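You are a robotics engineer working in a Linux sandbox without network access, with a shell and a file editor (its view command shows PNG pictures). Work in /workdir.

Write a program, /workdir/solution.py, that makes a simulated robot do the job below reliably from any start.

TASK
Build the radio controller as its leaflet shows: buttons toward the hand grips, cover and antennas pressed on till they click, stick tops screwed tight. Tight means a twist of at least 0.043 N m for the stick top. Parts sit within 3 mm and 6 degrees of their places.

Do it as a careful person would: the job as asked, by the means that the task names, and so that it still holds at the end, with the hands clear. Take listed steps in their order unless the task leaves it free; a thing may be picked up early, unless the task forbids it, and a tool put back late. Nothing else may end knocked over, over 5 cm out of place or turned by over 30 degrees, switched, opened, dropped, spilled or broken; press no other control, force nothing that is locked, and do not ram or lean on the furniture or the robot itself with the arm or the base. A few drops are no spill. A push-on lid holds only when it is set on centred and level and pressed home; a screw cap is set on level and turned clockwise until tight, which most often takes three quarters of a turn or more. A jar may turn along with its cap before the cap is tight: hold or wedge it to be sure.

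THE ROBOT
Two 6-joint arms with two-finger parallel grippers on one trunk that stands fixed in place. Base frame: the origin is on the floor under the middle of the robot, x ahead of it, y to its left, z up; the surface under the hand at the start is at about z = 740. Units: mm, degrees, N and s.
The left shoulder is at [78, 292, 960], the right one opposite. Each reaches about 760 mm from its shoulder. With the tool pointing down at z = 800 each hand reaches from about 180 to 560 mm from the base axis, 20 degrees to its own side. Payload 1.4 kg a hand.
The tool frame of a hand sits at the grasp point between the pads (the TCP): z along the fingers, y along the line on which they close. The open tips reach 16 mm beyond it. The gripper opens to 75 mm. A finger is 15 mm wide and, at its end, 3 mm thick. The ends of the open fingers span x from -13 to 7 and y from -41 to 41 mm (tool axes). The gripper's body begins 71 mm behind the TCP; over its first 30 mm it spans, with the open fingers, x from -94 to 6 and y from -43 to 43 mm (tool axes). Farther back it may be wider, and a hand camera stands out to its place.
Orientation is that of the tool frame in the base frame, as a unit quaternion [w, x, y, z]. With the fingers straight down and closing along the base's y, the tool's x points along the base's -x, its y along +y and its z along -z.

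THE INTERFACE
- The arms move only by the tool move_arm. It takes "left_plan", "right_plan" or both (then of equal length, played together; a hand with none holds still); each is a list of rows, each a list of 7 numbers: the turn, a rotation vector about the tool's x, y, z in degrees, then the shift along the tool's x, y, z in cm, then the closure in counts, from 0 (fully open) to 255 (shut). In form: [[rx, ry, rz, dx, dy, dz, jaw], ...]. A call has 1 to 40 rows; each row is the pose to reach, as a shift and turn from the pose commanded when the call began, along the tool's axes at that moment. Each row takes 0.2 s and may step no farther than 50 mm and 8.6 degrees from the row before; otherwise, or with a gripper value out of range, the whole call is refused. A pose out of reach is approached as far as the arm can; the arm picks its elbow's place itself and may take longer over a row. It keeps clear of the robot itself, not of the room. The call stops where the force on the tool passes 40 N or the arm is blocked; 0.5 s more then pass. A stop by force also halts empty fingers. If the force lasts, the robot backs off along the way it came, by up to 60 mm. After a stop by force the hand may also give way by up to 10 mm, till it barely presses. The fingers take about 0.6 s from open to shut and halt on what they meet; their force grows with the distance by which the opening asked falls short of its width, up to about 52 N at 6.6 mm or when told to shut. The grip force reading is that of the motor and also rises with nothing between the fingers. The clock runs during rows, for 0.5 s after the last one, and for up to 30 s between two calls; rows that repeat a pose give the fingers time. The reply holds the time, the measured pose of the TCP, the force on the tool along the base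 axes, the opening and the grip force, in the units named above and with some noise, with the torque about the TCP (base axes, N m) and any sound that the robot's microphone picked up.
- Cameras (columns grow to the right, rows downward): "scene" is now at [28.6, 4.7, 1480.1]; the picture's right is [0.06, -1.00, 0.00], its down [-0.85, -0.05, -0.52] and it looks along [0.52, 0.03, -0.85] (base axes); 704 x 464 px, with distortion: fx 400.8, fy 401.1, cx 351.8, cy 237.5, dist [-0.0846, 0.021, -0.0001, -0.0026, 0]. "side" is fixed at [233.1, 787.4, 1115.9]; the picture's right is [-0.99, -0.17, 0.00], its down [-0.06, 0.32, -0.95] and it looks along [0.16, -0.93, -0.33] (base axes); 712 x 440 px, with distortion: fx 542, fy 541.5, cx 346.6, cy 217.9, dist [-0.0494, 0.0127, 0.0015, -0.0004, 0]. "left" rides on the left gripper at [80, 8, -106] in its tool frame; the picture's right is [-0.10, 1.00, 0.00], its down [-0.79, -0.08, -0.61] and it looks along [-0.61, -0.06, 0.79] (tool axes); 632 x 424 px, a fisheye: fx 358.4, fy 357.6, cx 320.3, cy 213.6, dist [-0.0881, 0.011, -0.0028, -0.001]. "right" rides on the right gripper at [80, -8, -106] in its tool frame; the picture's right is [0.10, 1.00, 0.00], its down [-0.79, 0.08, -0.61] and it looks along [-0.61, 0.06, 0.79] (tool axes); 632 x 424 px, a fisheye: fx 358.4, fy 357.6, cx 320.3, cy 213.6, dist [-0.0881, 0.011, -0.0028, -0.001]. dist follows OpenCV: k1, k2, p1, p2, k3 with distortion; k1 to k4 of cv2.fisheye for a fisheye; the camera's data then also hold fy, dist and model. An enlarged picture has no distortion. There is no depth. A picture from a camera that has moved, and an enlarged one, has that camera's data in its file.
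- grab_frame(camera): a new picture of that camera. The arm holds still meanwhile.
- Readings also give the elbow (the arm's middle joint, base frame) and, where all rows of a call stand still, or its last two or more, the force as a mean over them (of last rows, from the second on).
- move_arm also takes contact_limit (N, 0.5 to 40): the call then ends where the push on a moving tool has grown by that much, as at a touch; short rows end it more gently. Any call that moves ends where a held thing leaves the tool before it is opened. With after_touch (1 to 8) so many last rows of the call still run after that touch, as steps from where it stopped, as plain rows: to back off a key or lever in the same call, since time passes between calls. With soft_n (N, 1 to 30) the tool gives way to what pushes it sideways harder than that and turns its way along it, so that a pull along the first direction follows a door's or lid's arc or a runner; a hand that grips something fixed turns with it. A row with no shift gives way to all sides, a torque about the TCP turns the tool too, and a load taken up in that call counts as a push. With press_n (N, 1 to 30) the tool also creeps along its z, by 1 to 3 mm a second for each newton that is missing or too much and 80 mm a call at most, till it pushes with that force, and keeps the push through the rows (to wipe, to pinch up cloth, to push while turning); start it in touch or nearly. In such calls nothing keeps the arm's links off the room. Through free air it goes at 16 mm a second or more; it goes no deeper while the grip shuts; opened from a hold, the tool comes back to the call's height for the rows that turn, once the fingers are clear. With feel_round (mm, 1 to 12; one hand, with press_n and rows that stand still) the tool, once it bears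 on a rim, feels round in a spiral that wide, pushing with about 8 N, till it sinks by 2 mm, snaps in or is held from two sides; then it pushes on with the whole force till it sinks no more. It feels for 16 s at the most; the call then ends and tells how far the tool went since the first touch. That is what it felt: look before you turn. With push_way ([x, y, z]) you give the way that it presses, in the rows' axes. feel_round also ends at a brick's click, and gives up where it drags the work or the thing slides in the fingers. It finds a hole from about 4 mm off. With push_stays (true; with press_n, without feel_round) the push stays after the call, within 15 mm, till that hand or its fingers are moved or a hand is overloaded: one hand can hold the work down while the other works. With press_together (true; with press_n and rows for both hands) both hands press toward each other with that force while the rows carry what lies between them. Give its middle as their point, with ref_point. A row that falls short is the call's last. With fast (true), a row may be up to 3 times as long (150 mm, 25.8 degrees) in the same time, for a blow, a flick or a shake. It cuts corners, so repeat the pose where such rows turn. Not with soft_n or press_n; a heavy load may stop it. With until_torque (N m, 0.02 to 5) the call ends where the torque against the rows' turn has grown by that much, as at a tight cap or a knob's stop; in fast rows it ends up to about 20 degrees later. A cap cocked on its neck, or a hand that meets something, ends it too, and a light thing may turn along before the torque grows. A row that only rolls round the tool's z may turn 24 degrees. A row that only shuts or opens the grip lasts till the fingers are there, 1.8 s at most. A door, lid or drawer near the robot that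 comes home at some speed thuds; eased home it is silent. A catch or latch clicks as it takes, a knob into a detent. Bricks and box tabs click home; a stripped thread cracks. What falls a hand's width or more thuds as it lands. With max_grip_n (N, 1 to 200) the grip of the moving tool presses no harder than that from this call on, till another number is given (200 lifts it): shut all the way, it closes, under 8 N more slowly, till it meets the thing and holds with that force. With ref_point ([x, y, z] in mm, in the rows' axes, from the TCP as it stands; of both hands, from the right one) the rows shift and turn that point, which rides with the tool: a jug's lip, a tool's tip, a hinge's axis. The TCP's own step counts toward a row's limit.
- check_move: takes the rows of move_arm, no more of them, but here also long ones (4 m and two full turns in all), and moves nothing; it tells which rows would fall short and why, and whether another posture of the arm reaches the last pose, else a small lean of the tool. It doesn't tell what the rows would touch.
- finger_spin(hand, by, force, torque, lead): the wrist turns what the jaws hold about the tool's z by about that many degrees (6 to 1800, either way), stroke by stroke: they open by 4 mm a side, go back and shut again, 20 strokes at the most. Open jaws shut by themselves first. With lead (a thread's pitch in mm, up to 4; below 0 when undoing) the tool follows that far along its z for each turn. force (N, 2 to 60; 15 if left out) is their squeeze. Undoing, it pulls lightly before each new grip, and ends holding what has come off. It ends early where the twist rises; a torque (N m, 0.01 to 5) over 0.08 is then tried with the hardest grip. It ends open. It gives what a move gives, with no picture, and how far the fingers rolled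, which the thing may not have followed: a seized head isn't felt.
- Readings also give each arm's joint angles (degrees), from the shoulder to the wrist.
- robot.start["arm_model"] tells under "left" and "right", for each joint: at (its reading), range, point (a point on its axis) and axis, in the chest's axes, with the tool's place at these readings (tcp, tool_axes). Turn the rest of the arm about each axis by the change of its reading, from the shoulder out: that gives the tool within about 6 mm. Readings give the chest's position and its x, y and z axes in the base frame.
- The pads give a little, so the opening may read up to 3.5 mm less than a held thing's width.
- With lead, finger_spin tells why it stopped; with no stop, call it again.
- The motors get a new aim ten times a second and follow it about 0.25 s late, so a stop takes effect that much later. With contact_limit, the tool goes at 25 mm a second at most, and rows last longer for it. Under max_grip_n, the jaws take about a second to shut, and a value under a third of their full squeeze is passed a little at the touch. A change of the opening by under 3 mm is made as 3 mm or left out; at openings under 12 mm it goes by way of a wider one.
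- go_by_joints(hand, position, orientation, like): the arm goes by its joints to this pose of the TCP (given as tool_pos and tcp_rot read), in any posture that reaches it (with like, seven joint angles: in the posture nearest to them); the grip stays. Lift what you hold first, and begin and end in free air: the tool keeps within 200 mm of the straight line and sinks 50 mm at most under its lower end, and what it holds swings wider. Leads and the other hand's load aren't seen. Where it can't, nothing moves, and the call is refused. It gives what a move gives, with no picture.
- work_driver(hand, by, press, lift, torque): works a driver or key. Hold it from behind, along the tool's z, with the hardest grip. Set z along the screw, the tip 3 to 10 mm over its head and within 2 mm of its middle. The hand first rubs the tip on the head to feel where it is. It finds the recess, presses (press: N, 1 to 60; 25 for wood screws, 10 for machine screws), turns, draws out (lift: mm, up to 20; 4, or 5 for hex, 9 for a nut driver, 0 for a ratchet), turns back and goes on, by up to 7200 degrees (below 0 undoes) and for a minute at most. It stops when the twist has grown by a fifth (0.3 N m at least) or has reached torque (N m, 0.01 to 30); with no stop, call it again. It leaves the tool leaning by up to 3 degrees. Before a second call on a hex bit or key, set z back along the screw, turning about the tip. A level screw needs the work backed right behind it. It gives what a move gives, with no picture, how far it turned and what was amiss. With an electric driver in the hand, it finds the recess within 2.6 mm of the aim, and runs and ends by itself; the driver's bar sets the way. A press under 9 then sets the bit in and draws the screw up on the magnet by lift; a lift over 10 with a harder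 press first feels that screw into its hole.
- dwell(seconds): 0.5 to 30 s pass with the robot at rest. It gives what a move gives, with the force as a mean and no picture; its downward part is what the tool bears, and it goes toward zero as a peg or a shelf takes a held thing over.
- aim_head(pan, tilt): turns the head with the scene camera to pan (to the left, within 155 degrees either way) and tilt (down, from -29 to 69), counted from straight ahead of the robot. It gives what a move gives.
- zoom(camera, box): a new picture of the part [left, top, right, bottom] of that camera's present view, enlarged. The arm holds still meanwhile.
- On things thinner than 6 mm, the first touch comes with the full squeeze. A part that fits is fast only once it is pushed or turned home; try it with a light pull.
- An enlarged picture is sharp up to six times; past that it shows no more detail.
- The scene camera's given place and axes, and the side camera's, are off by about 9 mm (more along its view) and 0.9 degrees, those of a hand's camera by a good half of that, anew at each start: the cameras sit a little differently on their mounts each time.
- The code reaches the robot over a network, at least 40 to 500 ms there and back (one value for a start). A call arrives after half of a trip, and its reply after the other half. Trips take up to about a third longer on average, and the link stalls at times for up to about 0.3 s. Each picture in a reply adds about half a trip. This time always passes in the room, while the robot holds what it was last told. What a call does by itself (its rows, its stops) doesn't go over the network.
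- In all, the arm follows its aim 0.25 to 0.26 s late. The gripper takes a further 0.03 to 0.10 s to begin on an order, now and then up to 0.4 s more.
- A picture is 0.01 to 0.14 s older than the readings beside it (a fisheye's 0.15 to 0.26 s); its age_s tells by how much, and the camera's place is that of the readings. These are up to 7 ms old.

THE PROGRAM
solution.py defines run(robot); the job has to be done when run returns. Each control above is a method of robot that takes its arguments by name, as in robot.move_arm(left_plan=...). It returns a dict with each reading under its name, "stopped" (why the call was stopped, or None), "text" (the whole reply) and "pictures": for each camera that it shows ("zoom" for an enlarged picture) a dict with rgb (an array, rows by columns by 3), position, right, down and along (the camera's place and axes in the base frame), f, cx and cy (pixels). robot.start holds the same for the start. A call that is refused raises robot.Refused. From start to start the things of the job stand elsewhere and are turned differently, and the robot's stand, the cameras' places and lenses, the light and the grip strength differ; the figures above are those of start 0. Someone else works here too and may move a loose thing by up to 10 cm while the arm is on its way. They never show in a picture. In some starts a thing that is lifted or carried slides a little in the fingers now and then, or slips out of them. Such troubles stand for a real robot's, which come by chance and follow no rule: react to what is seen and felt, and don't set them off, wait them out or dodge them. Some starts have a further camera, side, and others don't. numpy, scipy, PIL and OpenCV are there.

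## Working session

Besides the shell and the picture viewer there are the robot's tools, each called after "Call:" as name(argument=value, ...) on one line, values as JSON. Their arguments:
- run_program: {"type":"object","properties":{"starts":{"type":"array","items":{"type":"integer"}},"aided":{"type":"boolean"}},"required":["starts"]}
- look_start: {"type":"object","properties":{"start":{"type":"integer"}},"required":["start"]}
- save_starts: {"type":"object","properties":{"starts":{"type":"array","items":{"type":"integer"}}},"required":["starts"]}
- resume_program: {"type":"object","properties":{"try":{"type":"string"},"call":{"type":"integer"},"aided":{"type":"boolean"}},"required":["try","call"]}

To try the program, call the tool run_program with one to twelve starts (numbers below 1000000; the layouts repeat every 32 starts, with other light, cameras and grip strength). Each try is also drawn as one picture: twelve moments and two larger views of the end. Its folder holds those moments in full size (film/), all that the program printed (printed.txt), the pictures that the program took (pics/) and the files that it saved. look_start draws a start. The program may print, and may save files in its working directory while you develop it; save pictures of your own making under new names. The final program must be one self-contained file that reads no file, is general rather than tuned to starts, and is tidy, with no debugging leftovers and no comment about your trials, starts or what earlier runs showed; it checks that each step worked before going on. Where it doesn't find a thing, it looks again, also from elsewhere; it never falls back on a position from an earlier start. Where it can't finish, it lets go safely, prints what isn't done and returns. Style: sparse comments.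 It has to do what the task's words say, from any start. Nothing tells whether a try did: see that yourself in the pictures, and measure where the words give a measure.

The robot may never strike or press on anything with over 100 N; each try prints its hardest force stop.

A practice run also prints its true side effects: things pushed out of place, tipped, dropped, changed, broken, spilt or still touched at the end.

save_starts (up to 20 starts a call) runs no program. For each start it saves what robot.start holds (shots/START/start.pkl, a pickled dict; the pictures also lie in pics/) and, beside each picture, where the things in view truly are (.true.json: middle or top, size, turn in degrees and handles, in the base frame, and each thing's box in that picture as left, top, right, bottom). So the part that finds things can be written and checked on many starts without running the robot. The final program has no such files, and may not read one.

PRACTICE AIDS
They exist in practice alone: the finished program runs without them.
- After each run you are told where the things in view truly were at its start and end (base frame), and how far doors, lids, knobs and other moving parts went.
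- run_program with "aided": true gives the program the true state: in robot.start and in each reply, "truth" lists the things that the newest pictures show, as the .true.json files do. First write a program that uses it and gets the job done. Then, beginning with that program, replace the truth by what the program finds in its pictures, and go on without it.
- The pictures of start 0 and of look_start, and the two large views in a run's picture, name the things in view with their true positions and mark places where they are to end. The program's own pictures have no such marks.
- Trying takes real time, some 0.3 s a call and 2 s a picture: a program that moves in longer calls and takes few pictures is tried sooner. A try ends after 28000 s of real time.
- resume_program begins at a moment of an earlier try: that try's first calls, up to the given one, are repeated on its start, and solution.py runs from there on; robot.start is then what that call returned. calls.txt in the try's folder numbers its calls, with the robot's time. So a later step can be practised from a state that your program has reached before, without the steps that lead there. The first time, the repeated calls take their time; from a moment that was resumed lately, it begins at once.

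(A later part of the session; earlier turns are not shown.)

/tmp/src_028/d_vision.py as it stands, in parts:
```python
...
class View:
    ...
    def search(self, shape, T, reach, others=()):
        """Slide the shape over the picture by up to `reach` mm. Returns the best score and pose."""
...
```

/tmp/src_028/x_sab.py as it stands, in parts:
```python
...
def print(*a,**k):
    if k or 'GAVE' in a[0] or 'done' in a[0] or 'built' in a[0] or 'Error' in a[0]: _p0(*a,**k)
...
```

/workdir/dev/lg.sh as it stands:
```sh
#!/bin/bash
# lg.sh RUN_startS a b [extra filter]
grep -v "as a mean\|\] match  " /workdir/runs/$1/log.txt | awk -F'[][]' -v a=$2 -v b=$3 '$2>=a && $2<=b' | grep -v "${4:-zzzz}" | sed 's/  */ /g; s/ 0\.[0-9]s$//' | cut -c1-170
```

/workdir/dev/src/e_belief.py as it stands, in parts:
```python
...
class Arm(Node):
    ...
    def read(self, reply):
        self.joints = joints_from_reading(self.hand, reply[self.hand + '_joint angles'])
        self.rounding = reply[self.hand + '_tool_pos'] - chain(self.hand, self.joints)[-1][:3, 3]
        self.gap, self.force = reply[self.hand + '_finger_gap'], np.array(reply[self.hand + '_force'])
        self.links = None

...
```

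```bash
cd /workdir/dev; cat src/k_job.py
```

```text
# --------------------------------------------------------------------- job

LOOKOUTS = ((30, 260), (25, 380, 20), (55, 330), (0, 260), (0, 380, 20), (45, 420, 20), (-25, 300))
# Pushes in N, tried one after another.
REST, SLIDE, CLICK = (4,), (4, 8, 14), (8, 16, 22, 28, 33)
# Grip in N on a stick top, and the twist in N m that it must show, with a margin for the joints' friction.
SCREW_GRIP, TIGHT = 25, 0.075
# The cost of a way above which it is worth setting other parts aside.
AWKWARD = 9
SEATED = spread_of((0.25, 0.25, 0.15), (0.15, 0.15, 0.5))


class Step:
    """A part goes to a seat on a base, which it first touches `entry` mm above the seat."""

    def __init__(self, title, kind, base, seat, entry, pushes):
        self.title, self.kind, self.base, self.seat, self.entry, self.pushes = title, kind, base, flat(*seat), entry, pushes
        self.part, self.tries = None, 0

    def goal(self, part):
        """The seat's pose, turned as near to the part as fits."""
        T, period = self.base.pose() @ self.seat, part.shape.period or 1e-6
        return T @ flat(0, 0, period * round(yaw_of(inv(T) @ part.pose()) / period), 0)

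    def error(self, part):
        return offset(self.goal(part), part.pose())

    def within(self, height, lean):
        error, aside = self.error(self.part), 2.2 if self.part.shape.period and not self.part.fast else 5
        return norm(error[:2]) < aside and -THREAD - 2 < error[2] < height and norm(error[3:]) < lean

    def held(self):
        return self.part is not None and isinstance(self.part.parent, Arm)

    def entered(self):
        return self.within(self.entry - 2.3, 9)

    def seated(self):
        return self.within(1.8, 4)

    def done(self):
        return self.part is not None and self.part.built and (self.part.fast or self.pushes is SLIDE)


def steps_of_leaflet(world):
    shell, sides, depth = world.shell, ('red', 'blue'), DECK - FLOOR
    steps = [Step(f'{side} gimbal', side, shell, (*POCKETS[side], 0, FLOOR), depth, SLIDE) for side in sides]
    steps += [Step('battery', 'battery', shell, (*POCKETS['battery'], 90, FLOOR), depth, SLIDE),
              Step('radio module', 'module', shell, (*POCKETS['module'], 0, FLOOR), depth, SLIDE),
              Step('cover', 'cover', shell, (0, 0, 0, DECK), 11, CLICK)]
    steps += [Step(f'top of the {side} stick', 'top', world.all(side)[0], (0, 0, 0, SHOULDER + THREAD),
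                   STEM_TIP - SHOULDER - THREAD, REST) for side in sides]
    return steps + [Step(f'antenna by the {side} stick', 'antenna', shell, (*peg, 0, DECK), 8.8, CLICK)
                    for side, peg in zip(sides, PEGS)]


class Job:
    def __init__(self, robot):
        self.world = World(robot.start)
        self.eyes, self.motion = Eyes(robot, self.world), Motion(robot, self.world)
        self.steps = steps_of_leaflet(self.world)
        self.step = self.hold = self.origin = None

    def todo(self):
        return [step for step in self.steps if not step.done()]

    def park(self, hand):
        goal = berth(self.world, hand)
        if gap_between(self.world.arms[hand].pose(), goal)[0] > 25:
            self.motion.travel(hand, goal)

    def viewpoints(self, thing):
        """Cameras to look with: as they stand, then from near the thing's last place, then from all round."""
        yield from self.world.cameras
        places = [(hand, lookout(hand, *place)) for place, hand in grid(LOOKOUTS, HANDS)]
        if thing.placed:
            hands = sorted(HANDS, key=lambda hand: norm(thing.middle() - BASE[hand]))
            places[:0] = [(hand, lookout_over(hand, thing.middle())) for hand in hands]
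        for hand, pose in places:
            try:
                self.park(other(hand))
                self.motion.travel(hand, pose)
            except Trouble:
                continue
            yield from (hand, 'scene')

    def survey(self):
        world, landmarks = self.world, (self.world.shell, self.world.cover)
        for hand in HANDS:
            self.eyes.calibrate(hand)
        for camera in ('scene', *HANDS):
            self.eyes.scan(camera, landmarks)
        for hand in HANDS:
            with contextlib.suppress(Trouble):
                self.motion.travel(hand, lookout(hand, *LOOKOUTS[0]), 45)
            self.eyes.calibrate(hand)
        for camera in ('scene', *HANDS):
            self.eyes.scan(camera, landmarks)
        with contextlib.suppress(Stuck):
            self.seek(world.things)

    def seek(self, needed):
        """Look from one place after another till the needed things are found."""
        things = self.world.things
        for n, camera in enumerate(self.viewpoints(min(needed, key=lambda t: t.found))):
            self.eyes.scan(camera)
            if all(t.found for t in (things if n < 2 else needed)):
                return
            for thing in needed:
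                thing.astray |= n > 2 and thing.placed and not thing.found and thing.kind in HOLDS
        raise Stuck(f'the {min(needed, key=lambda t: t.found).kind} is not to be seen')

    def watch(self, camera, point, radius):
        """Track the shell and the parts in and over it. Each gets 1 if it fits, or else minus the share that should show."""
        world, view, signs = self.world, self.eyes.zoom(camera, point, radius), collections.defaultdict(int)
        things = filter(None, world.with_parts(world.shell) + [world.held(camera)]) if view else ()
        shares, anchored = {thing: self.eyes.shows(view, thing) for thing in things}, False
        for thing in sorted(shares, key=lambda t: -shares[t] * t.shape.size[0]):
            rigid = thing.fixed or thing is world.shell
            fits = shares[thing] > 0.1 and bool(self.eyes.track(view, thing, not (rigid and anchored)))
            signs[thing], anchored = 1 if fits else -min(shares[thing], 1), anchored or fits and rigid
        return signs

    def sees(self, hand, part):
        if part.parent is self.world.shell:
            return self.watch(hand, part.middle(), part.shape.radius + 40)[part] > 0
        return bool(self.eyes.track(self.eyes.zoom(hand, part.middle(), part.shape.radius + 14), part))

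    def confirm(self, part):
        doubt = 0
        for camera in self.viewpoints(part):
            sign = self.watch(camera, part.middle(), part.shape.radius + 50)[part]
            doubt -= sign
            if sign > 0 or doubt > 2.5:
                return sign > 0
        return False

    def inspect(self, part):
        """Look at a part that lies loose on the shell till it is known how it lies."""
        for camera in itertools.islice(self.viewpoints(part), 8):
            self.watch(camera, part.middle(), part.shape.radius + 50)
            if np.trace(self.world.expect(self.world.shell, part)[1][:3, :3]) < 2:
                return

    def audit(self, camera, newest):
        """Check that the newest part, and those that could have come loose, sit in their seats."""
        world = self.world
        if not world.shell.found:
            self.seek([world.shell])
        signs, covered = self.watch(camera, newest.middle(), 85), world.cover.built
        for step in self.steps:
            part = step.part
            if part and part.built and (part is newest or not covered or part.kind == 'module'):
                if signs[part] < (1 if part is newest else -0.6) and not self.confirm(part):
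                    world.lose(part)
                part.built = part.found and step.seated()
                part.fixed = step.done()
                say('RESULT' if part is newest or not part.built else 'ok', part.kind, step.error(part), part.found, part.built, part.fast)
                if part.fixed:
                    home = raised(step.goal(part), -THREAD * (part.kind == 'top'))
                    world.put(part, world.shell, inv(world.shell.pose()) @ home, SEATED)

    def headroom(self, part, tool):
        """How far the tool has to rise for the fingers to be clear of the part."""
        return max(part.heights().max() - apply(tool, PAD)[:, 2].min(), 0) + 8

    def reach_for(self, part, hold):
        """Bring the open fingers round a part."""
        world, motion, hand, arm = self.world, self.motion, hold.hand, self.world.arms[hold.hand]

        def tool(height):
            across = part.pose()[:3, :3] @ hold.grasp.across
            return frame(height * (UP - across[2] * across)) @ part.pose() @ hold.grasp.T

        def look():
            if not self.sees(hand, part):
                if not part.built:
                    world.lose(part)
                raise Trouble(f'the {part.kind} is not seen where it was')
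        world.relabel(part, flat(0, 0, yaw_of(inv(part.pose()) @ hold.pose @ hold.twist), 0))
        self.park(other(hand))
        self.hold, clear = hold, self.headroom(part, tool(0))
        motion.travel(hand, tool(clear + 15), hold.opening())
        before = [t.middle() for t in world.things]
        self.eyes.scan(hand)
        if not part.found or max(norm(t.middle() - p) for t, p in zip(world.things, before)) > 12:
            raise Trouble('things have been moved')
        for height in (clear, 0):
            world.jostle(world.shell if part.parent is world.shell else part, 1.5, 1.5)
            look()
            motion.follow(hand, [Space(world, hand).eased(tool(height))])
        look()
        for near in (2, 2, 2.5, 3.5, 5):
            say('before grip', offset(tool(0), arm.pose()))
            if gap_between(arm.pose(), tool(0))[0] < near:
                return
            motion.follow(hand, [tool(0)])
        raise Trouble(f'the fingers do not get round the {part.kind}')

    def take(self, step, hold):
        part, grasp, arm = step.part, hold.grasp, self.world.arms[hold.hand]
        say('PLAN take', part.kind, hold.hand, grasp.tilt, grasp.width, grasp.slack, grasp.skew, grasp.roll, round(hold.cost, 1), part.lies())
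        self.reach_for(part, hold)
        self.motion.grip(hold.hand, 0)
        if not -5 < arm.gap - grasp.width < 2 + grasp.slack:
            raise Trouble(f'the fingers missed the {part.kind}')
        self.hold = self.origin = Hold(0, hold.hand, grasp, part.pose(), np.eye(4), hold.spare)
        entered = step.entered()
        self.world.pinch(part, arm, grasp)
        if entered:
            return self.push_home(step)
        part.fast = False
        self.motion.rise(hold.hand, 22)

    def in_hand(self, part):
        """The hold on a part as it now sits in the fingers. One that can't be made out is only fit to set it down."""
        hand, grasp, gap = self.hold.hand, copy.copy(self.hold.grasp), part.parent.gap
        if not self.sees(hand, part) or abs(gap + 1 - grasp.width) > 3:
            grasp.width, grasp.slack = gap + 1, 1
        say('held', offset(grasp.T, inv(part.T)), gap, grasp.slack)
        if max(np.divide(gap_between(grasp.T, inv(part.T)), (4, 6))) > 1:
            grasp.T, grasp.slack = inv(part.T), min(grasp.slack, 1)
        return Hold(0, hand, grasp)

    def let_go(self, part):
        hand, arm = self.hold.hand, self.world.arms[self.hold.hand]
        self.motion.relax(hand)
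        self.motion.grip(hand, self.hold.grasp.width + self.hold.spare)
        self.motion.rise(hand, self.headroom(part, arm.pose()) + 8)

    def set_down(self, part):
        world, motion, hold, hand = self.world, self.motion, self.hold, self.hold.hand

        def tool(height):
            return raised(hold.pose @ hold.twist, height) @ inv(part.T)
        motion.travel(hand, tool(20))
        self.sees(hand, part)
        motion.follow(hand, [tool(-1)], 6, free=False)
        motion.press(hand, part.middle(), 2, 2)
        world.stand(part, hold.pose, 3, 3, LYING if lean_of(hold.pose) > 3 else STANDING)
        self.let_go(part)
        if not self.sees(hand, part):
            part.astray = True
            world.lose(part)

    def look_at_seat(self, step, radius=60):
        part, shell = step.part, self.world.shell
        point = (part.pose()[:3, 3] + apply(step.goal(part), (0, 0, step.entry + 10))) / 2
        signs = self.watch(self.hold.hand, point, max(radius, part.shape.radius + 15))
        if all(signs[thing] < 1 for thing in self.world.with_parts(shell)):
            self.world.lose(shell)
            raise Trouble('the shell is not seen where it was')

    def steer(self, step, height, pace, aside=(0, 0)):
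        tool = step.goal(step.part) @ frame((*aside, height)) @ inv(step.part.T)
        self.motion.follow(self.hold.hand, [tool], pace, free=height > step.entry)

    def enter(self, step):
        """Guide a held part by sight into the mouth of its seat."""
        world, hold, part, entry = self.world, self.hold, step.part, step.entry
        height = STEM_TIP if part is world.cover else entry + 22
        self.motion.travel(hold.hand, raised(hold.pose @ hold.twist, height) @ inv(part.T))
        world.jostle(world.shell, 1.5, 1)
        self.look_at_seat(step, 100)
        aside = np.zeros(2)
        for _ in range(5):
            for height in (10, 4):
                self.steer(step, entry + height, 8, aside)
                self.look_at_seat(step)
                say('hover', height, step.error(part))
            self.steer(step, entry - 4, 3, aside)
            for _ in range(2):
                say('in', step.error(part), part.parent.force)
                if not step.entered():
                    self.steer(step, entry - 5, 1.5, aside - 1.2 * unit(step.error(part)[:2]))
            world.jostle(world.shell, 0.5, 0.3)
            self.look_at_seat(step)
            say('seen', step.error(part))
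            if step.entered():
                return
            aside = 0.6 * aside - 0.8 * unit(step.error(part)[:2])
        raise Trouble(f'the {step.title} does not find its seat')

    def push(self, step):
        """Press harder and harder till the part clicks or is seen to be all the way down. Returns whether it is."""
        motion, part, hand, clicks = self.motion, step.part, self.hold.hand, self.motion.clicks
        self.steer(step, min(step.error(part)[2], 0) - 1.5, 3)
        for force in step.pushes:
            try:
                motion.press(hand, part.middle(), force)
            except Trouble:
                if step.pushes is CLICK and force < CLICK[-1]:
                    return motion.clicks > clicks
            say('press', force, part.parent.force, step.error(part))
            if motion.clicks > clicks or abs(part.parent.gap + 1 - self.hold.grasp.width) > 3:
                return motion.clicks > clicks
            if step.pushes is not CLICK or force == CLICK[-1]:
                motion.relax(hand)
                self.look_at_seat(step)
                say('depth', step.error(part))
                if step.error(part)[2] < 0.8:
                    return True
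        return False

    def presume_seated(self, step):
        shell = self.world.shell
        self.world.put(step.part, shell, inv(shell.pose()) @ step.goal(step.part), spread_of(1.5, 2))
        step.part.built = True

    def push_home(self, step):
        world, part, hand = self.world, step.part, self.hold.hand
        with contextlib.suppress(Trouble):
            part.fast |= self.push(step) and step.pushes is CLICK
            self.motion.relax(hand)
        dragged = min(norm(step.error(part)[:2]), 10)
        self.presume_seated(step)
        world.jostle(world.shell, 1 + dragged, 0.6 + dragged / 2)
        self.let_go(part)
        self.audit(hand, part)
        if not part.built or step.pushes is CLICK and not part.fast:
            raise Trouble(f'the {step.title} is not home yet')

    def screw(self, step):
        """Turn a stick top clockwise, at last in short strokes, till it is down and keeps taking the twist."""
        world, motion, top = self.world, self.motion, step.part
        hold, sweep = Planner(world, top).strokes()
        say('STROKES', hold.hand, hold.grasp.tilt, sweep, hold.cost)
        self.reach_for(top, hold)
        hand, end = hold.hand, yaw_of(top.pose()) - sweep

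        def stroke(first, last):
            x, y, z = top.pose()[:3, 3]
            return [flat(x, y, end + angle, z - 1) @ hold.grasp.T for angle in np.linspace(first, last, 30)[1:]]

        def thread_left():
            return step.error(top)[2] + THREAD
        firm, turned, looked, loose = 0, 0, 0, [0]
        while turned < 360 * (THREAD / PITCH + 3):
            motion.grip(hand, 0, SCREW_GRIP)
            if not -4 < world.arms[hand].gap - hold.grasp.width < 2:
                raise Trouble('the fingers missed the stick top')
            motion.follow(hand, stroke(sweep, 0), free=False)
            twist, turned = motion.twist(hand, top.middle()), turned + sweep
            top.T = raised(top.T, -np.clip(thread_left() - 0.3, 0, PITCH * sweep / 360))
            say('stroke', turned, round(twist, 3), round(thread_left(), 2), world.arms[hand].force, world.arms[hand].gap)
            motion.grip(hand, hold.opening())
            if twist > TIGHT or turned - looked > 400:
                looked = turned
                world.jostle(world.shell, 1, 1)
                world.loosen(top, spread_of((0.1, 0.1, 0.5), 0.1))
                self.sees(hand, top)
            if thread_left() > 0.9:
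                loose.append(twist)
            else:
                proof = int(twist / max(TIGHT, np.median(loose) + 0.05))
                firm, sweep = firm + min(proof, 2) if proof > 0 else max(firm - 1, 0), min(sweep, 75)
            if firm >= 3:
                top.fast = True
                self.let_go(top)
                return self.audit(hand, top)
            motion.follow(hand, stroke(0, sweep))
        raise Trouble('the stick top does not get tight')

    def deliver(self, step):
        """Bring a held part to its seat, or to a place from where it can be brought there, or else back."""
        part = step.part
        if not self.world.shell.found:
            self.seek([self.world.shell])
        if not step.entered():
            way = Planner(self.world, part).plan(step.goal(part), self.in_hand(part), step is self.todo()[0])
            self.hold = way.leave or self.origin
            say('PLAN leave', part.kind, way.final, way.cost, self.hold.cost, self.hold.pose[:3, 3])
            if not way.final:
                return self.set_down(part)
            self.enter(step)
        self.push_home(step)

    def clearing(self, step, budget):
        """A later step and a way to set its part aside, such that this step then costs less than the budget."""
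        world, part, goal = self.world, step.part, step.goal(step.part)

        def distance(thing):
            return min(norm((thing.pose() - T)[:2, 3]) for T in (part.pose(), goal)) - thing.shape.size[2]
        near = sorted((t for t in world.things if t.kind in HOLDS.keys() - {step.kind} and t.found
                       and t.parent is world.room and distance(t) < 140), key=distance)
        if not near or Planner(world, part, near).plan(goal).cost + 4 >= budget:
            return None
        for group in [[t] for t in near] + [near]:
            rest = budget - 2 - Planner(world, part, group).plan(goal).cost
            for thing in group if rest > 2 else ():
                later = next(s for s in self.todo() if s.kind == thing.kind)
                way = Planner(world, thing).plan(later.goal(thing), due=False)
                if way.take and way.take.cost + way.leave.cost < rest:
                    later.part = thing
                    return later, way

    def advance(self, step):
        """Do the next thing that a step needs."""
        world, ways = self.world, {}
        if step.held():
            return self.deliver(step)
        self.hold = None
        parts = [step.part] if step.part and step.part.built else [t for t in world.all(step.kind) if not t.built]
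        self.seek([world.shell] + parts)
        for part in sorted(parts, key=lambda t: norm(step.error(t)[:3]) * (0.2 if t is step.part else 1)):
            if part.parent is world.shell and not part.built:
                self.inspect(part)
            step.part = part
            part.built = step.seated() and (part.fast or step.pushes is not CLICK)
            if part.built:
                world.attach(part, world.shell)
                return self.audit('scene', part) if step.done() else self.screw(step)
            ways[part] = Planner(world, part).plan(step.goal(part))
            if ways[part].cost < AWKWARD:
                return self.take(step, ways[part].take)
        step.part, way = min(ways.items(), key=lambda pair: pair[1].cost)
        self.step, way = self.clearing(step, min(way.cost, 99)) or (step, way)
        if way.take:
            return self.take(self.step, way.take)
        step.tries += 6
        if step.part.astray:
            world.lose(step.part)
        with contextlib.suppress(Stuck):
            self.seek(world.things)
        raise Trouble(f'there is no way to get hold of the {step.title}')

    def recover(self, step):
        """After trouble, see what has become of the part, and draw the hand back."""
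        world, motion, part, hand = self.world, self.motion, step.part, self.hold.hand
        arm = world.arms[hand]
        part.mishaps.append((hand, self.hold.tool()))
        motion.relax(hand)
        if part.parent is arm and arm.gap < 3:
            if part.shape.period or norm(step.error(part)[:2]) > 8:
                world.lose(part)
            else:
                # A round part that fell right over its stem or peg has likely landed on it.
                self.presume_seated(step)
        elif part.parent is arm:
            if abs(arm.gap + 1 - self.hold.grasp.width) > 3:
                world.loosen(part, spread_in(part.T, (8, 1, 12), (3, 10, 5)))
                self.sees(hand, part)
            if step.entered():
                return
        elif motion.jaw[hand] == 255 and arm.gap > 3:
            motion.grip(hand, arm.gap + 8)
        motion.rise(hand, np.clip(TABLE + 80 - arm.pose()[2, 3], 12, 60))
        if part.built:
            self.audit(hand, part)

    def assemble(self):
        while todo := self.todo():
            self.step = max(todo, key=Step.held)
            self.step.tries += 1
            if self.step.tries > 30:
                raise Stuck(f'too many tries at the {self.step.title}')
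            try:
                self.advance(self.step)
            except Trouble as trouble:
                print(f'{self.step.title}: {trouble}')
                say('TROUBLE', trouble)
                with contextlib.suppress(Trouble):
                    if self.hold:
                        self.recover(self.step)

    def retire(self):
        """Put down what is still held, and take the hands away."""
        for step in self.steps:
            with contextlib.suppress(Trouble):
                if step.held():
                    if step.entered():
                        self.world.attach(step.part, self.world.shell)
                        self.let_go(step.part)
                    else:
                        self.hold = self.origin
                        self.set_down(step.part)
        for hand in HANDS * 2:
            with contextlib.suppress(Trouble):
                self.park(hand)


def run(robot):
    job = Job(robot)
    try:
        job.survey()
        job.assemble()
    except (Stuck, robot.Refused) as reason:
        print(f'Stopped: {reason}.')
    finally:
        job.retire()
        todo = ', '.join(step.title for step in job.todo())
        print(f'Not done: {todo}.' if todo else 'The controller is built.')
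```

```bash
cd /workdir/dev; ./lg.sh 029_start284 112 135 | head -60; echo ......; ./lg.sh 029_start284 283 310 | head -60
```

```text
[113] track shell e0.89 c1.00 seen0.52 [ 351.59 -141.46 740.03] yaw -94.3 lean 0.0
[113] track blue e0.75 c0.76 seen0.74 [ 347.82 -187.04 744.96] yaw -4.4 lean 0.2
[113] depth [-0.31 0.27 0.03 0.02 -0.2 -0.03]
[118] track shell e0.89 c1.00 seen1.18 [ 351.56 -141.6 740.03] yaw -94.4 lean 0.0
[118] track blue e0.88 c1.00 seen0.89 [ 347.73 -187.09 744.77] yaw -4.4 lean 0.3
[118] track red e0.85 c1.00 seen0.51 [355.17 -95.43 744.88] yaw -4.3 lean 0.1
[118] ok red [-0.13 0.21 -0.05 -0.05 0.08 0.04] True True False
[118] RESULT blue [-0.33 0.33 -0.17 -0.01 0.22 -0.06] True True False
[119] scan scene missing [] leaflet 1.51
[119] plan battery 14.3 4.4s
[119] plan battery 12.7 3.6s
[119] PLAN take battery right -24 30 14.450460920488098 28 -7 9.0 False
[119] route right to [ 178.28 -446.09 800. ] n29 top 890
[122] NOTE move_arm ["right hand out of reach, approached as far as the arm can: row 1 (row 1: the arm would meet the robot's body; short by 7.0 mm and 0.0 degrees)"]
[122] TROUBLE right arm: out of reach
[123] NOTE move_arm ["right hand out of reach, approached as far as the arm can: row 3 (row 3: the arm would meet the robot's body; short by 4.0 mm and 0.0 degrees)"]
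[124] scan scene missing [] leaflet 1.51
[124] plan battery 15.0 4.0s
[124] plan battery 13.5 3.8s
[124] PLAN take battery right -24 30 15.450460920488098 28 -14 8.9 False
[124] route right to [ 192.81 -451.11 799.63] n17 top 880
[130] track top e0.68 c1.00 seen1.00 [ 262.3 -251.56 739.99] yaw 0.0 lean 0.0
[130] scan right missing [] leaflet 1.51
[131] track battery e0.83 c0.94 seen1.00 [ 180.38 -446.97 740.02] yaw -22.7 lean 0.0
[133] track battery e0.78 c0.88 seen1.00 [ 180.01 -447.66 740.02] yaw -22.6 lean 0.0
[135] track battery e0.76 c0.88 seen1.00 [ 180.07 -447.68 740.02] yaw -22.7 lean 0.0
[135] before grip [ 0.21 1.69 1.5 -0.37 -0.06 -0.24]
......
[284] track top none [ 262.34 -251.3 740. ] yaw 90.0 lean 0.0
[285] identify top True [ 182.75 -215.86 740. ] yaw 0.0 lean 0.0
[285] scan right missing [] leaflet 1.51
[285] TROUBLE things have been moved
[288] scan scene missing [] leaflet 1.51
[288] plan top 2.1 1.4s
[288] PLAN take top right -30 15 0 0 0 0.8 False
[288] route right to [ 182.78 -215.86 795.81] n15 top 826
[291] NOTE move_arm ["right hand out of reach, approached as far as the arm can: row 2 (row 2: the arm would meet the robot's body; short by 9.0 mm and 0.0 degrees)"]
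[291] TROUBLE right arm: out of reach
[294] scan scene missing [] leaflet 1.51
[294] plan top 2.8 1.5s
[294] PLAN take top right -30 15 0 0 0 1.5 False
[294] route right to [ 182.78 -215.86 795.81] n4 top 817
[298] scan right missing [] leaflet 1.51
[299] track top e0.82 c1.00 seen1.00 [ 181.46 -216.17 739.99] yaw 0.0 lean 0.0
[301] track top e0.83 c1.00 seen0.91 [ 181.22 -216.01 739.99] yaw 0.0 lean 0.0
[303] track top e0.87 c0.71 seen0.49 [ 181.08 -215.84 739.99] yaw 0.0 lean 0.0
[303] before grip [-2.57 0.29 0.69 -0.08 -0.3 -0.26]
[304] before grip [ 1.26 -0.34 1.79 0.13 0.26 0.25]
[305] before grip [-2.12 0.89 -0.86 0.09 -0.23 -0.03]
[308] track top e0.79 c0.94 seen0.67 [ 182.51 -214.7 759.88] yaw -0.1 lean 2.0
[308] held [-1.5 -0.14 -1.73 0.17 2.04 -0.01] 13.7 0
[308] plan top 1.3 1.4s
[308] PLAN leave top True 1.340406556611104 1.340406556611104 [356.3 -95.6 785.36]
[308] route right to [359.81 -98.92 832.91] n23 top 841
```

```bash
cd /workdir/dev; grep -n "STROKES\|PLAN\|RESULT\|TROUBLE" ../runs/029_start347/log.txt | cut -c1-170; ls ../runs/029_start347; ls ../runs/029_start347/film; grep -m3 "track" ../runs/029_start347/log.txt | cut -c1-250
```

```text
48:[36] PLAN take red left 0 40 0 0 0 0.1 False
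59:[50] PLAN leave red True 0.9022349842200539 0.9022349842200539 [527.6   65.19 744.92]
84:[74] RESULT red [-0.02  0.13 -0.07 -0.05 -0.1   0.18] True True False
87:[75] PLAN take blue left 30 40 0 0 0 0.6 False
97:[88] PLAN leave blue True 1.9232326751056554 1.9232326751056554 [523.47 -27.39 744.91]
121:[109] RESULT blue [ 0.19 -0.03 -0.02 -0.06  0.03  0.03] True True False
124:[110] PLAN take battery right 23 30 0 0 0 0.4 False
135:[125] PLAN leave battery True 1.4102745075446115 1.4102745075446115 [524.48  18.44 744.92]
176:[148] RESULT battery [ 0.3  -0.08  0.09  0.17 -0.28 -0.05] True True False
179:[149] PLAN take module left 0 44 0 0 0 0.1 False
190:[164] PLAN leave module False 3.49017290520667 0.13518518518518519 [289.  108.5 740. ]
196:[174] PLAN take module left 30 44 0 0 0 0.6 False
208:[189] PLAN leave module True 1.2613085515125633 1.2613085515125633 [569.06  17.49 744.91]
250:[210] RESULT module [ 0.28  0.38 -0.14  0.33  0.24  0.33] True True False
253:[211] PLAN take cover left 30 58 0 0 0 0.5 False
264:[225] PLAN leave cover True 3.0534177668026787 3.0534177668026787 [525.84  19.35 755.91]
301:[244] RESULT cover [ 0.04  0.04  0.21  0.17 -0.11  0.01] True True True
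304:[245] PLAN take top right 30 15 0 0 0 0.5 False
315:[260] PLAN leave top True 1.3418346588199732 1.3418346588199732 [530.44  65.94 785.3 ]
362:[281] RESULT top [ 0.84  0.2  -0.16  0.12 -0.03 -0.  ] True True False
364:[282] STROKES left 30 150 1.7308109127554345
448:[389] RESULT top [-0.02 -0.15 -3.69 -0.01 -0.21  0.  ] True True True
451:[390] PLAN take top right -12 15 0 0 0 0.1 False
462:[405] PLAN leave top True 0.3917294677076443 0.3917294677076443 [518.04 -21.93 785.24]
510:[426] RESULT top [-0.21 -0.53  0.72  0.22 -0.74 -0.  ] True True False
512:[427] STROKES right 30 150 1.680428361057248
604:[526] RESULT top [ 0.1   0.23 -3.57  0.09 -0.01 -0.  ] True True True
607:[527] PLAN take antenna right 45 13.5 0 0 0 1.7 False
619:[542] PLAN leave antenna True 4.2827121837542546 4.2827121837542546 [574.7   66.82 755.9 ]
657:[562] RESULT antenna [ 0.14  0.14 -0.09  0.12  0.24 -0.  ] True True True
660:[563] PLAN take antenna right 58 13.5 0 0 0 2.0 False
672:[578] PLAN leave antenna False 4.706192135035316 1.876664458728404 [289.  108.5 740. ]
679:[591] PLAN take antenna right -12 13.5 0 0 0 0.4 False
690:[605] PLAN leave antenna True 0.46751424804324276 0.46751424804324276 [550.07 -39.65 755.95]
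763:[630] RESULT antenna [ 0.12  0.3   0.37  0.03 -0.07  0.  ] True True True
calls.pkl
calls.txt
film
film.png
log.txt
pics
printed.txt
solution.py
00_0s.png
01_27s.png
02_76s.png
03_119s.png
04_185s.png
05_276s.png
06_388s.png
07_510s.png
08_600s.png
09_728s.png
10_879s.png
11_1010s.png
[14] track leaflet e0.78 c0.90 seen0.33 [579.07 170.3  740.  ] yaw -48.6 lean 0.0 0.3s
[16] track shell e0.92 c0.98 seen1.34 [527.03  17.79 740.01] yaw -92.4 lean 0.0 0.3s
[17] track cover e0.91 c1.00 seen1.41 [ 419.11 -102.37  739.99] yaw -45.2 lean 0.0 0.1s
```

```bash
cd /workdir/dev; for s in 347 315 283; do echo == $s; grep "track shell\|STROKES\|RESULT" ../runs/029_start$s/log.txt | sed 's/  */ /g' | awk '/RESULT|STROKES/{print $1,$2,$3,$4,$5; next} {for(i=1;i<=NF;i++) if($i=="yaw") y=$(i+1); if ((y-p)>0.7 || (p-y)>0.7) {print $1, "yaw", y; p=y}}' | tr '\n' ';'; echo; done; ./lg.sh 029_start347 340 392 "track \(red\|blue\|cover\|module\)" | head -50
```

```text
== 347
[16] yaw -92.4;[74] RESULT red [-0.02 0.13;[109] RESULT blue [ 0.19;[148] RESULT battery [ 0.3;[210] RESULT module [ 0.28;[244] RESULT cover [ 0.04;[281] RESULT top [ 0.84;[282] STROKES left 30 150;[379] yaw -94.2;[385] yaw -99.0;[389] RESULT top [-0.02 -0.15;[426] RESULT top [-0.21 -0.53;[427] STROKES right 30 150;[500] yaw -100.3;[516] yaw -101.7;[522] yaw -102.9;[526] RESULT top [ 0.1;[562] RESULT antenna [ 0.14;[630] RESULT antenna [ 0.12;
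== 315
[16] yaw -91.9;[74] RESULT red [-0.21 -0.4;[109] RESULT blue [-0.06 -0.27;[151] RESULT battery [ 0.27;[210] RESULT module [-0.1 0.8;[246] RESULT cover [-0.11 0.24;[282] RESULT top [ 0.5;[283] STROKES left 30 150;[385] yaw -94.7;[389] RESULT top [-0.18 -0.03;[425] RESULT top [-0.35 -0.39;[426] STROKES right 30 150;[435] yaw -95.4;[523] yaw -97.8;[529] yaw -99.9;[533] RESULT top [ 0.06;[568] RESULT antenna [ 0.08;[629] RESULT antenna [ 0.22;
== 283
[16] yaw -91.8;[58] yaw -92.5;[73] RESULT red [-0.12 0.19;[114] RESULT blue [-0.25 0.02;[159] RESULT battery [ 0.64;[199] RESULT module [-0.69 0.22;[237] RESULT cover [-0.04 0.17;[275] RESULT top [ 0.57;[276] STROKES left 23 135;[389] RESULT top [-0.09 -0.15;[416] yaw -93.2;[425] RESULT top [ 0.15;[426] STROKES right 30 150;[529] yaw -96.0;[535] yaw -99.7;[539] RESULT top [-0.35 -0.23;[591] RESULT antenna [ 0.21;[654] RESULT antenna [ 0.34;
[341] track shell e0.84 c1.00 seen0.54 [526.81 20.7 740.01] yaw -92.3 lean 0.0
[341] track top e0.76 c1.00 seen1.00 [528.89 66.9 783.09] yaw 45.7 lean 0.2
[345] stroke 1500 0.04 1.88 [-3.5 -0.5 0.1] 13.7
[350] stroke 1650 0.027 1.58 [-2.5 0.7 -0.1] 13.7
[355] stroke 1800 0.061 1.29 [-3.7 0.3 -0.7] 13.7
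[357] track shell e0.84 c1.00 seen0.56 [527.04 20.91 740.01] yaw -92.2 lean 0.0
[357] track top e0.76 c1.00 seen1.00 [528.85 67.07 782.26] yaw 45.9 lean 0.2
[361] stroke 1950 0.026 1.03 [-2.5 -0.6 -0.2] 13.7
[366] stroke 2100 0.029 0.74 [-3.3 -0.6 0.5] 13.7
[371] stroke 2175 0.137 0.59 [-1.5 0.4 0.4] 13.7
[373] track shell e0.84 c1.00 seen0.56 [527.33 20.86 740.01] yaw -92.4 lean 0.0
[373] track top e0.73 c1.00 seen1.00 [529.32 66.95 781.55] yaw 45.7 lean 0.2
[377] stroke 2250 0.145 0.45 [-2.9 0.8 -0.1] 13.7
[379] track shell e0.83 c1.00 seen0.53 [526.55 21.88 740.01] yaw -94.2 lean 0.0
[379] track top e0.74 c1.00 seen1.00 [529.91 67.78 781.52] yaw 43.9 lean 0.3
[383] stroke 2325 0.153 0.43 [-3.8 0.7 1. ] 13.7
[385] track shell e0.81 c1.00 seen0.55 [524.87 23.49 740.01] yaw -99.0 lean 0.0
[385] track top e0.76 c1.00 seen1.00 [532.11 68.91 781.48] yaw 39.0 lean 0.3
[389] track shell e0.83 c1.00 seen0.96 [524.73 23.48 740.01] yaw -99.1 lean 0.0
[389] track top e0.68 c1.00 seen1.00 [532.03 68.85 781.46] yaw 39.0 lean 0.2
[389] ok module [ 0.47 -0.23 -0.07 0.19 -0.14 -0.02] True True False
[389] RESULT top [-0.02 -0.15 -3.69 -0.01 -0.21 0. ] True True True
[390] scan scene missing [] leaflet 1.13
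[390] plan top 0.5 1.1s
[390] PLAN take top right -12 15 0 0 0 0.1 False
[390] route left to [272.5 356.94 970. ] n23 top 970
```

```bash
cd /workdir/dev; cat > t72.py <<'E'
import glob,re,numpy as np
rows=[]
for d in sorted(glob.glob('/workdir/runs/02[3489]_*')):
    try: L=open(d+'/log.txt').read().splitlines()
    except: continue
    yaw=None;cur=None
    for l in L:
        m=re.search(r'track shell e.* yaw\s+(-?[\d.]+)',l)
        if m: yaw=float(m.group(1))
        m=re.search(r'STROKES (\w+) (-?\d+) (\d+)',l)
        if m: cur=dict(d=d[-12:],hand=m.group(1),tilt=int(m.group(2)),y0=yaw,tw=[])
        m=re.search(r'\] stroke (\d+) (-?[\d.]+) (-?[\d.]+)',l)
        if m and cur: cur['tw'].append(float(m.group(2)))
        if 'RESULT top' in l and cur:
            rows.append((cur['tilt'],cur['d'],(yaw-cur['y0']+180)%360-180,max(cur['tw'][-3:]),np.mean(cur['tw'][-2:])));cur=None
import collections
by=collections.defaultdict(list)
for r in rows: by[r[0]].append(r)
for t in sorted(by):
    a=np.array([r[2:] for r in by[t]])
    print(t,len(a),'turn',np.round(np.sort(a[:,0])[:6],1),'tw mean',a[:,2].mean().round(3),'min',a[:,2].min().round(3),'max',a[:,1].max())
E
python t72.py
```

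```text
0 58 turn [-1.2 -1.1 -1.1 -0.9 -0.7 -0.7] tw mean 0.123 min 0.086 max 0.196
8 18 turn [-1.7 -1.3 -0.8 -0.7 -0.6 -0.4] tw mean 0.125 min 0.1 max 0.18
16 1 turn [-0.4] tw mean 0.158 min 0.158 max 0.177
23 4 turn [-7.6 -6.  -0.7 -0.6] tw mean 0.168 min 0.126 max 0.22
30 11 turn [-6.7 -6.  -5.1 -3.8 -2.2 -1.9] tw mean 0.144 min 0.102 max 0.203
36 4 turn [-1.8 -1.7 -0.9 -0.4] tw mean 0.157 min 0.145 max 0.187
```

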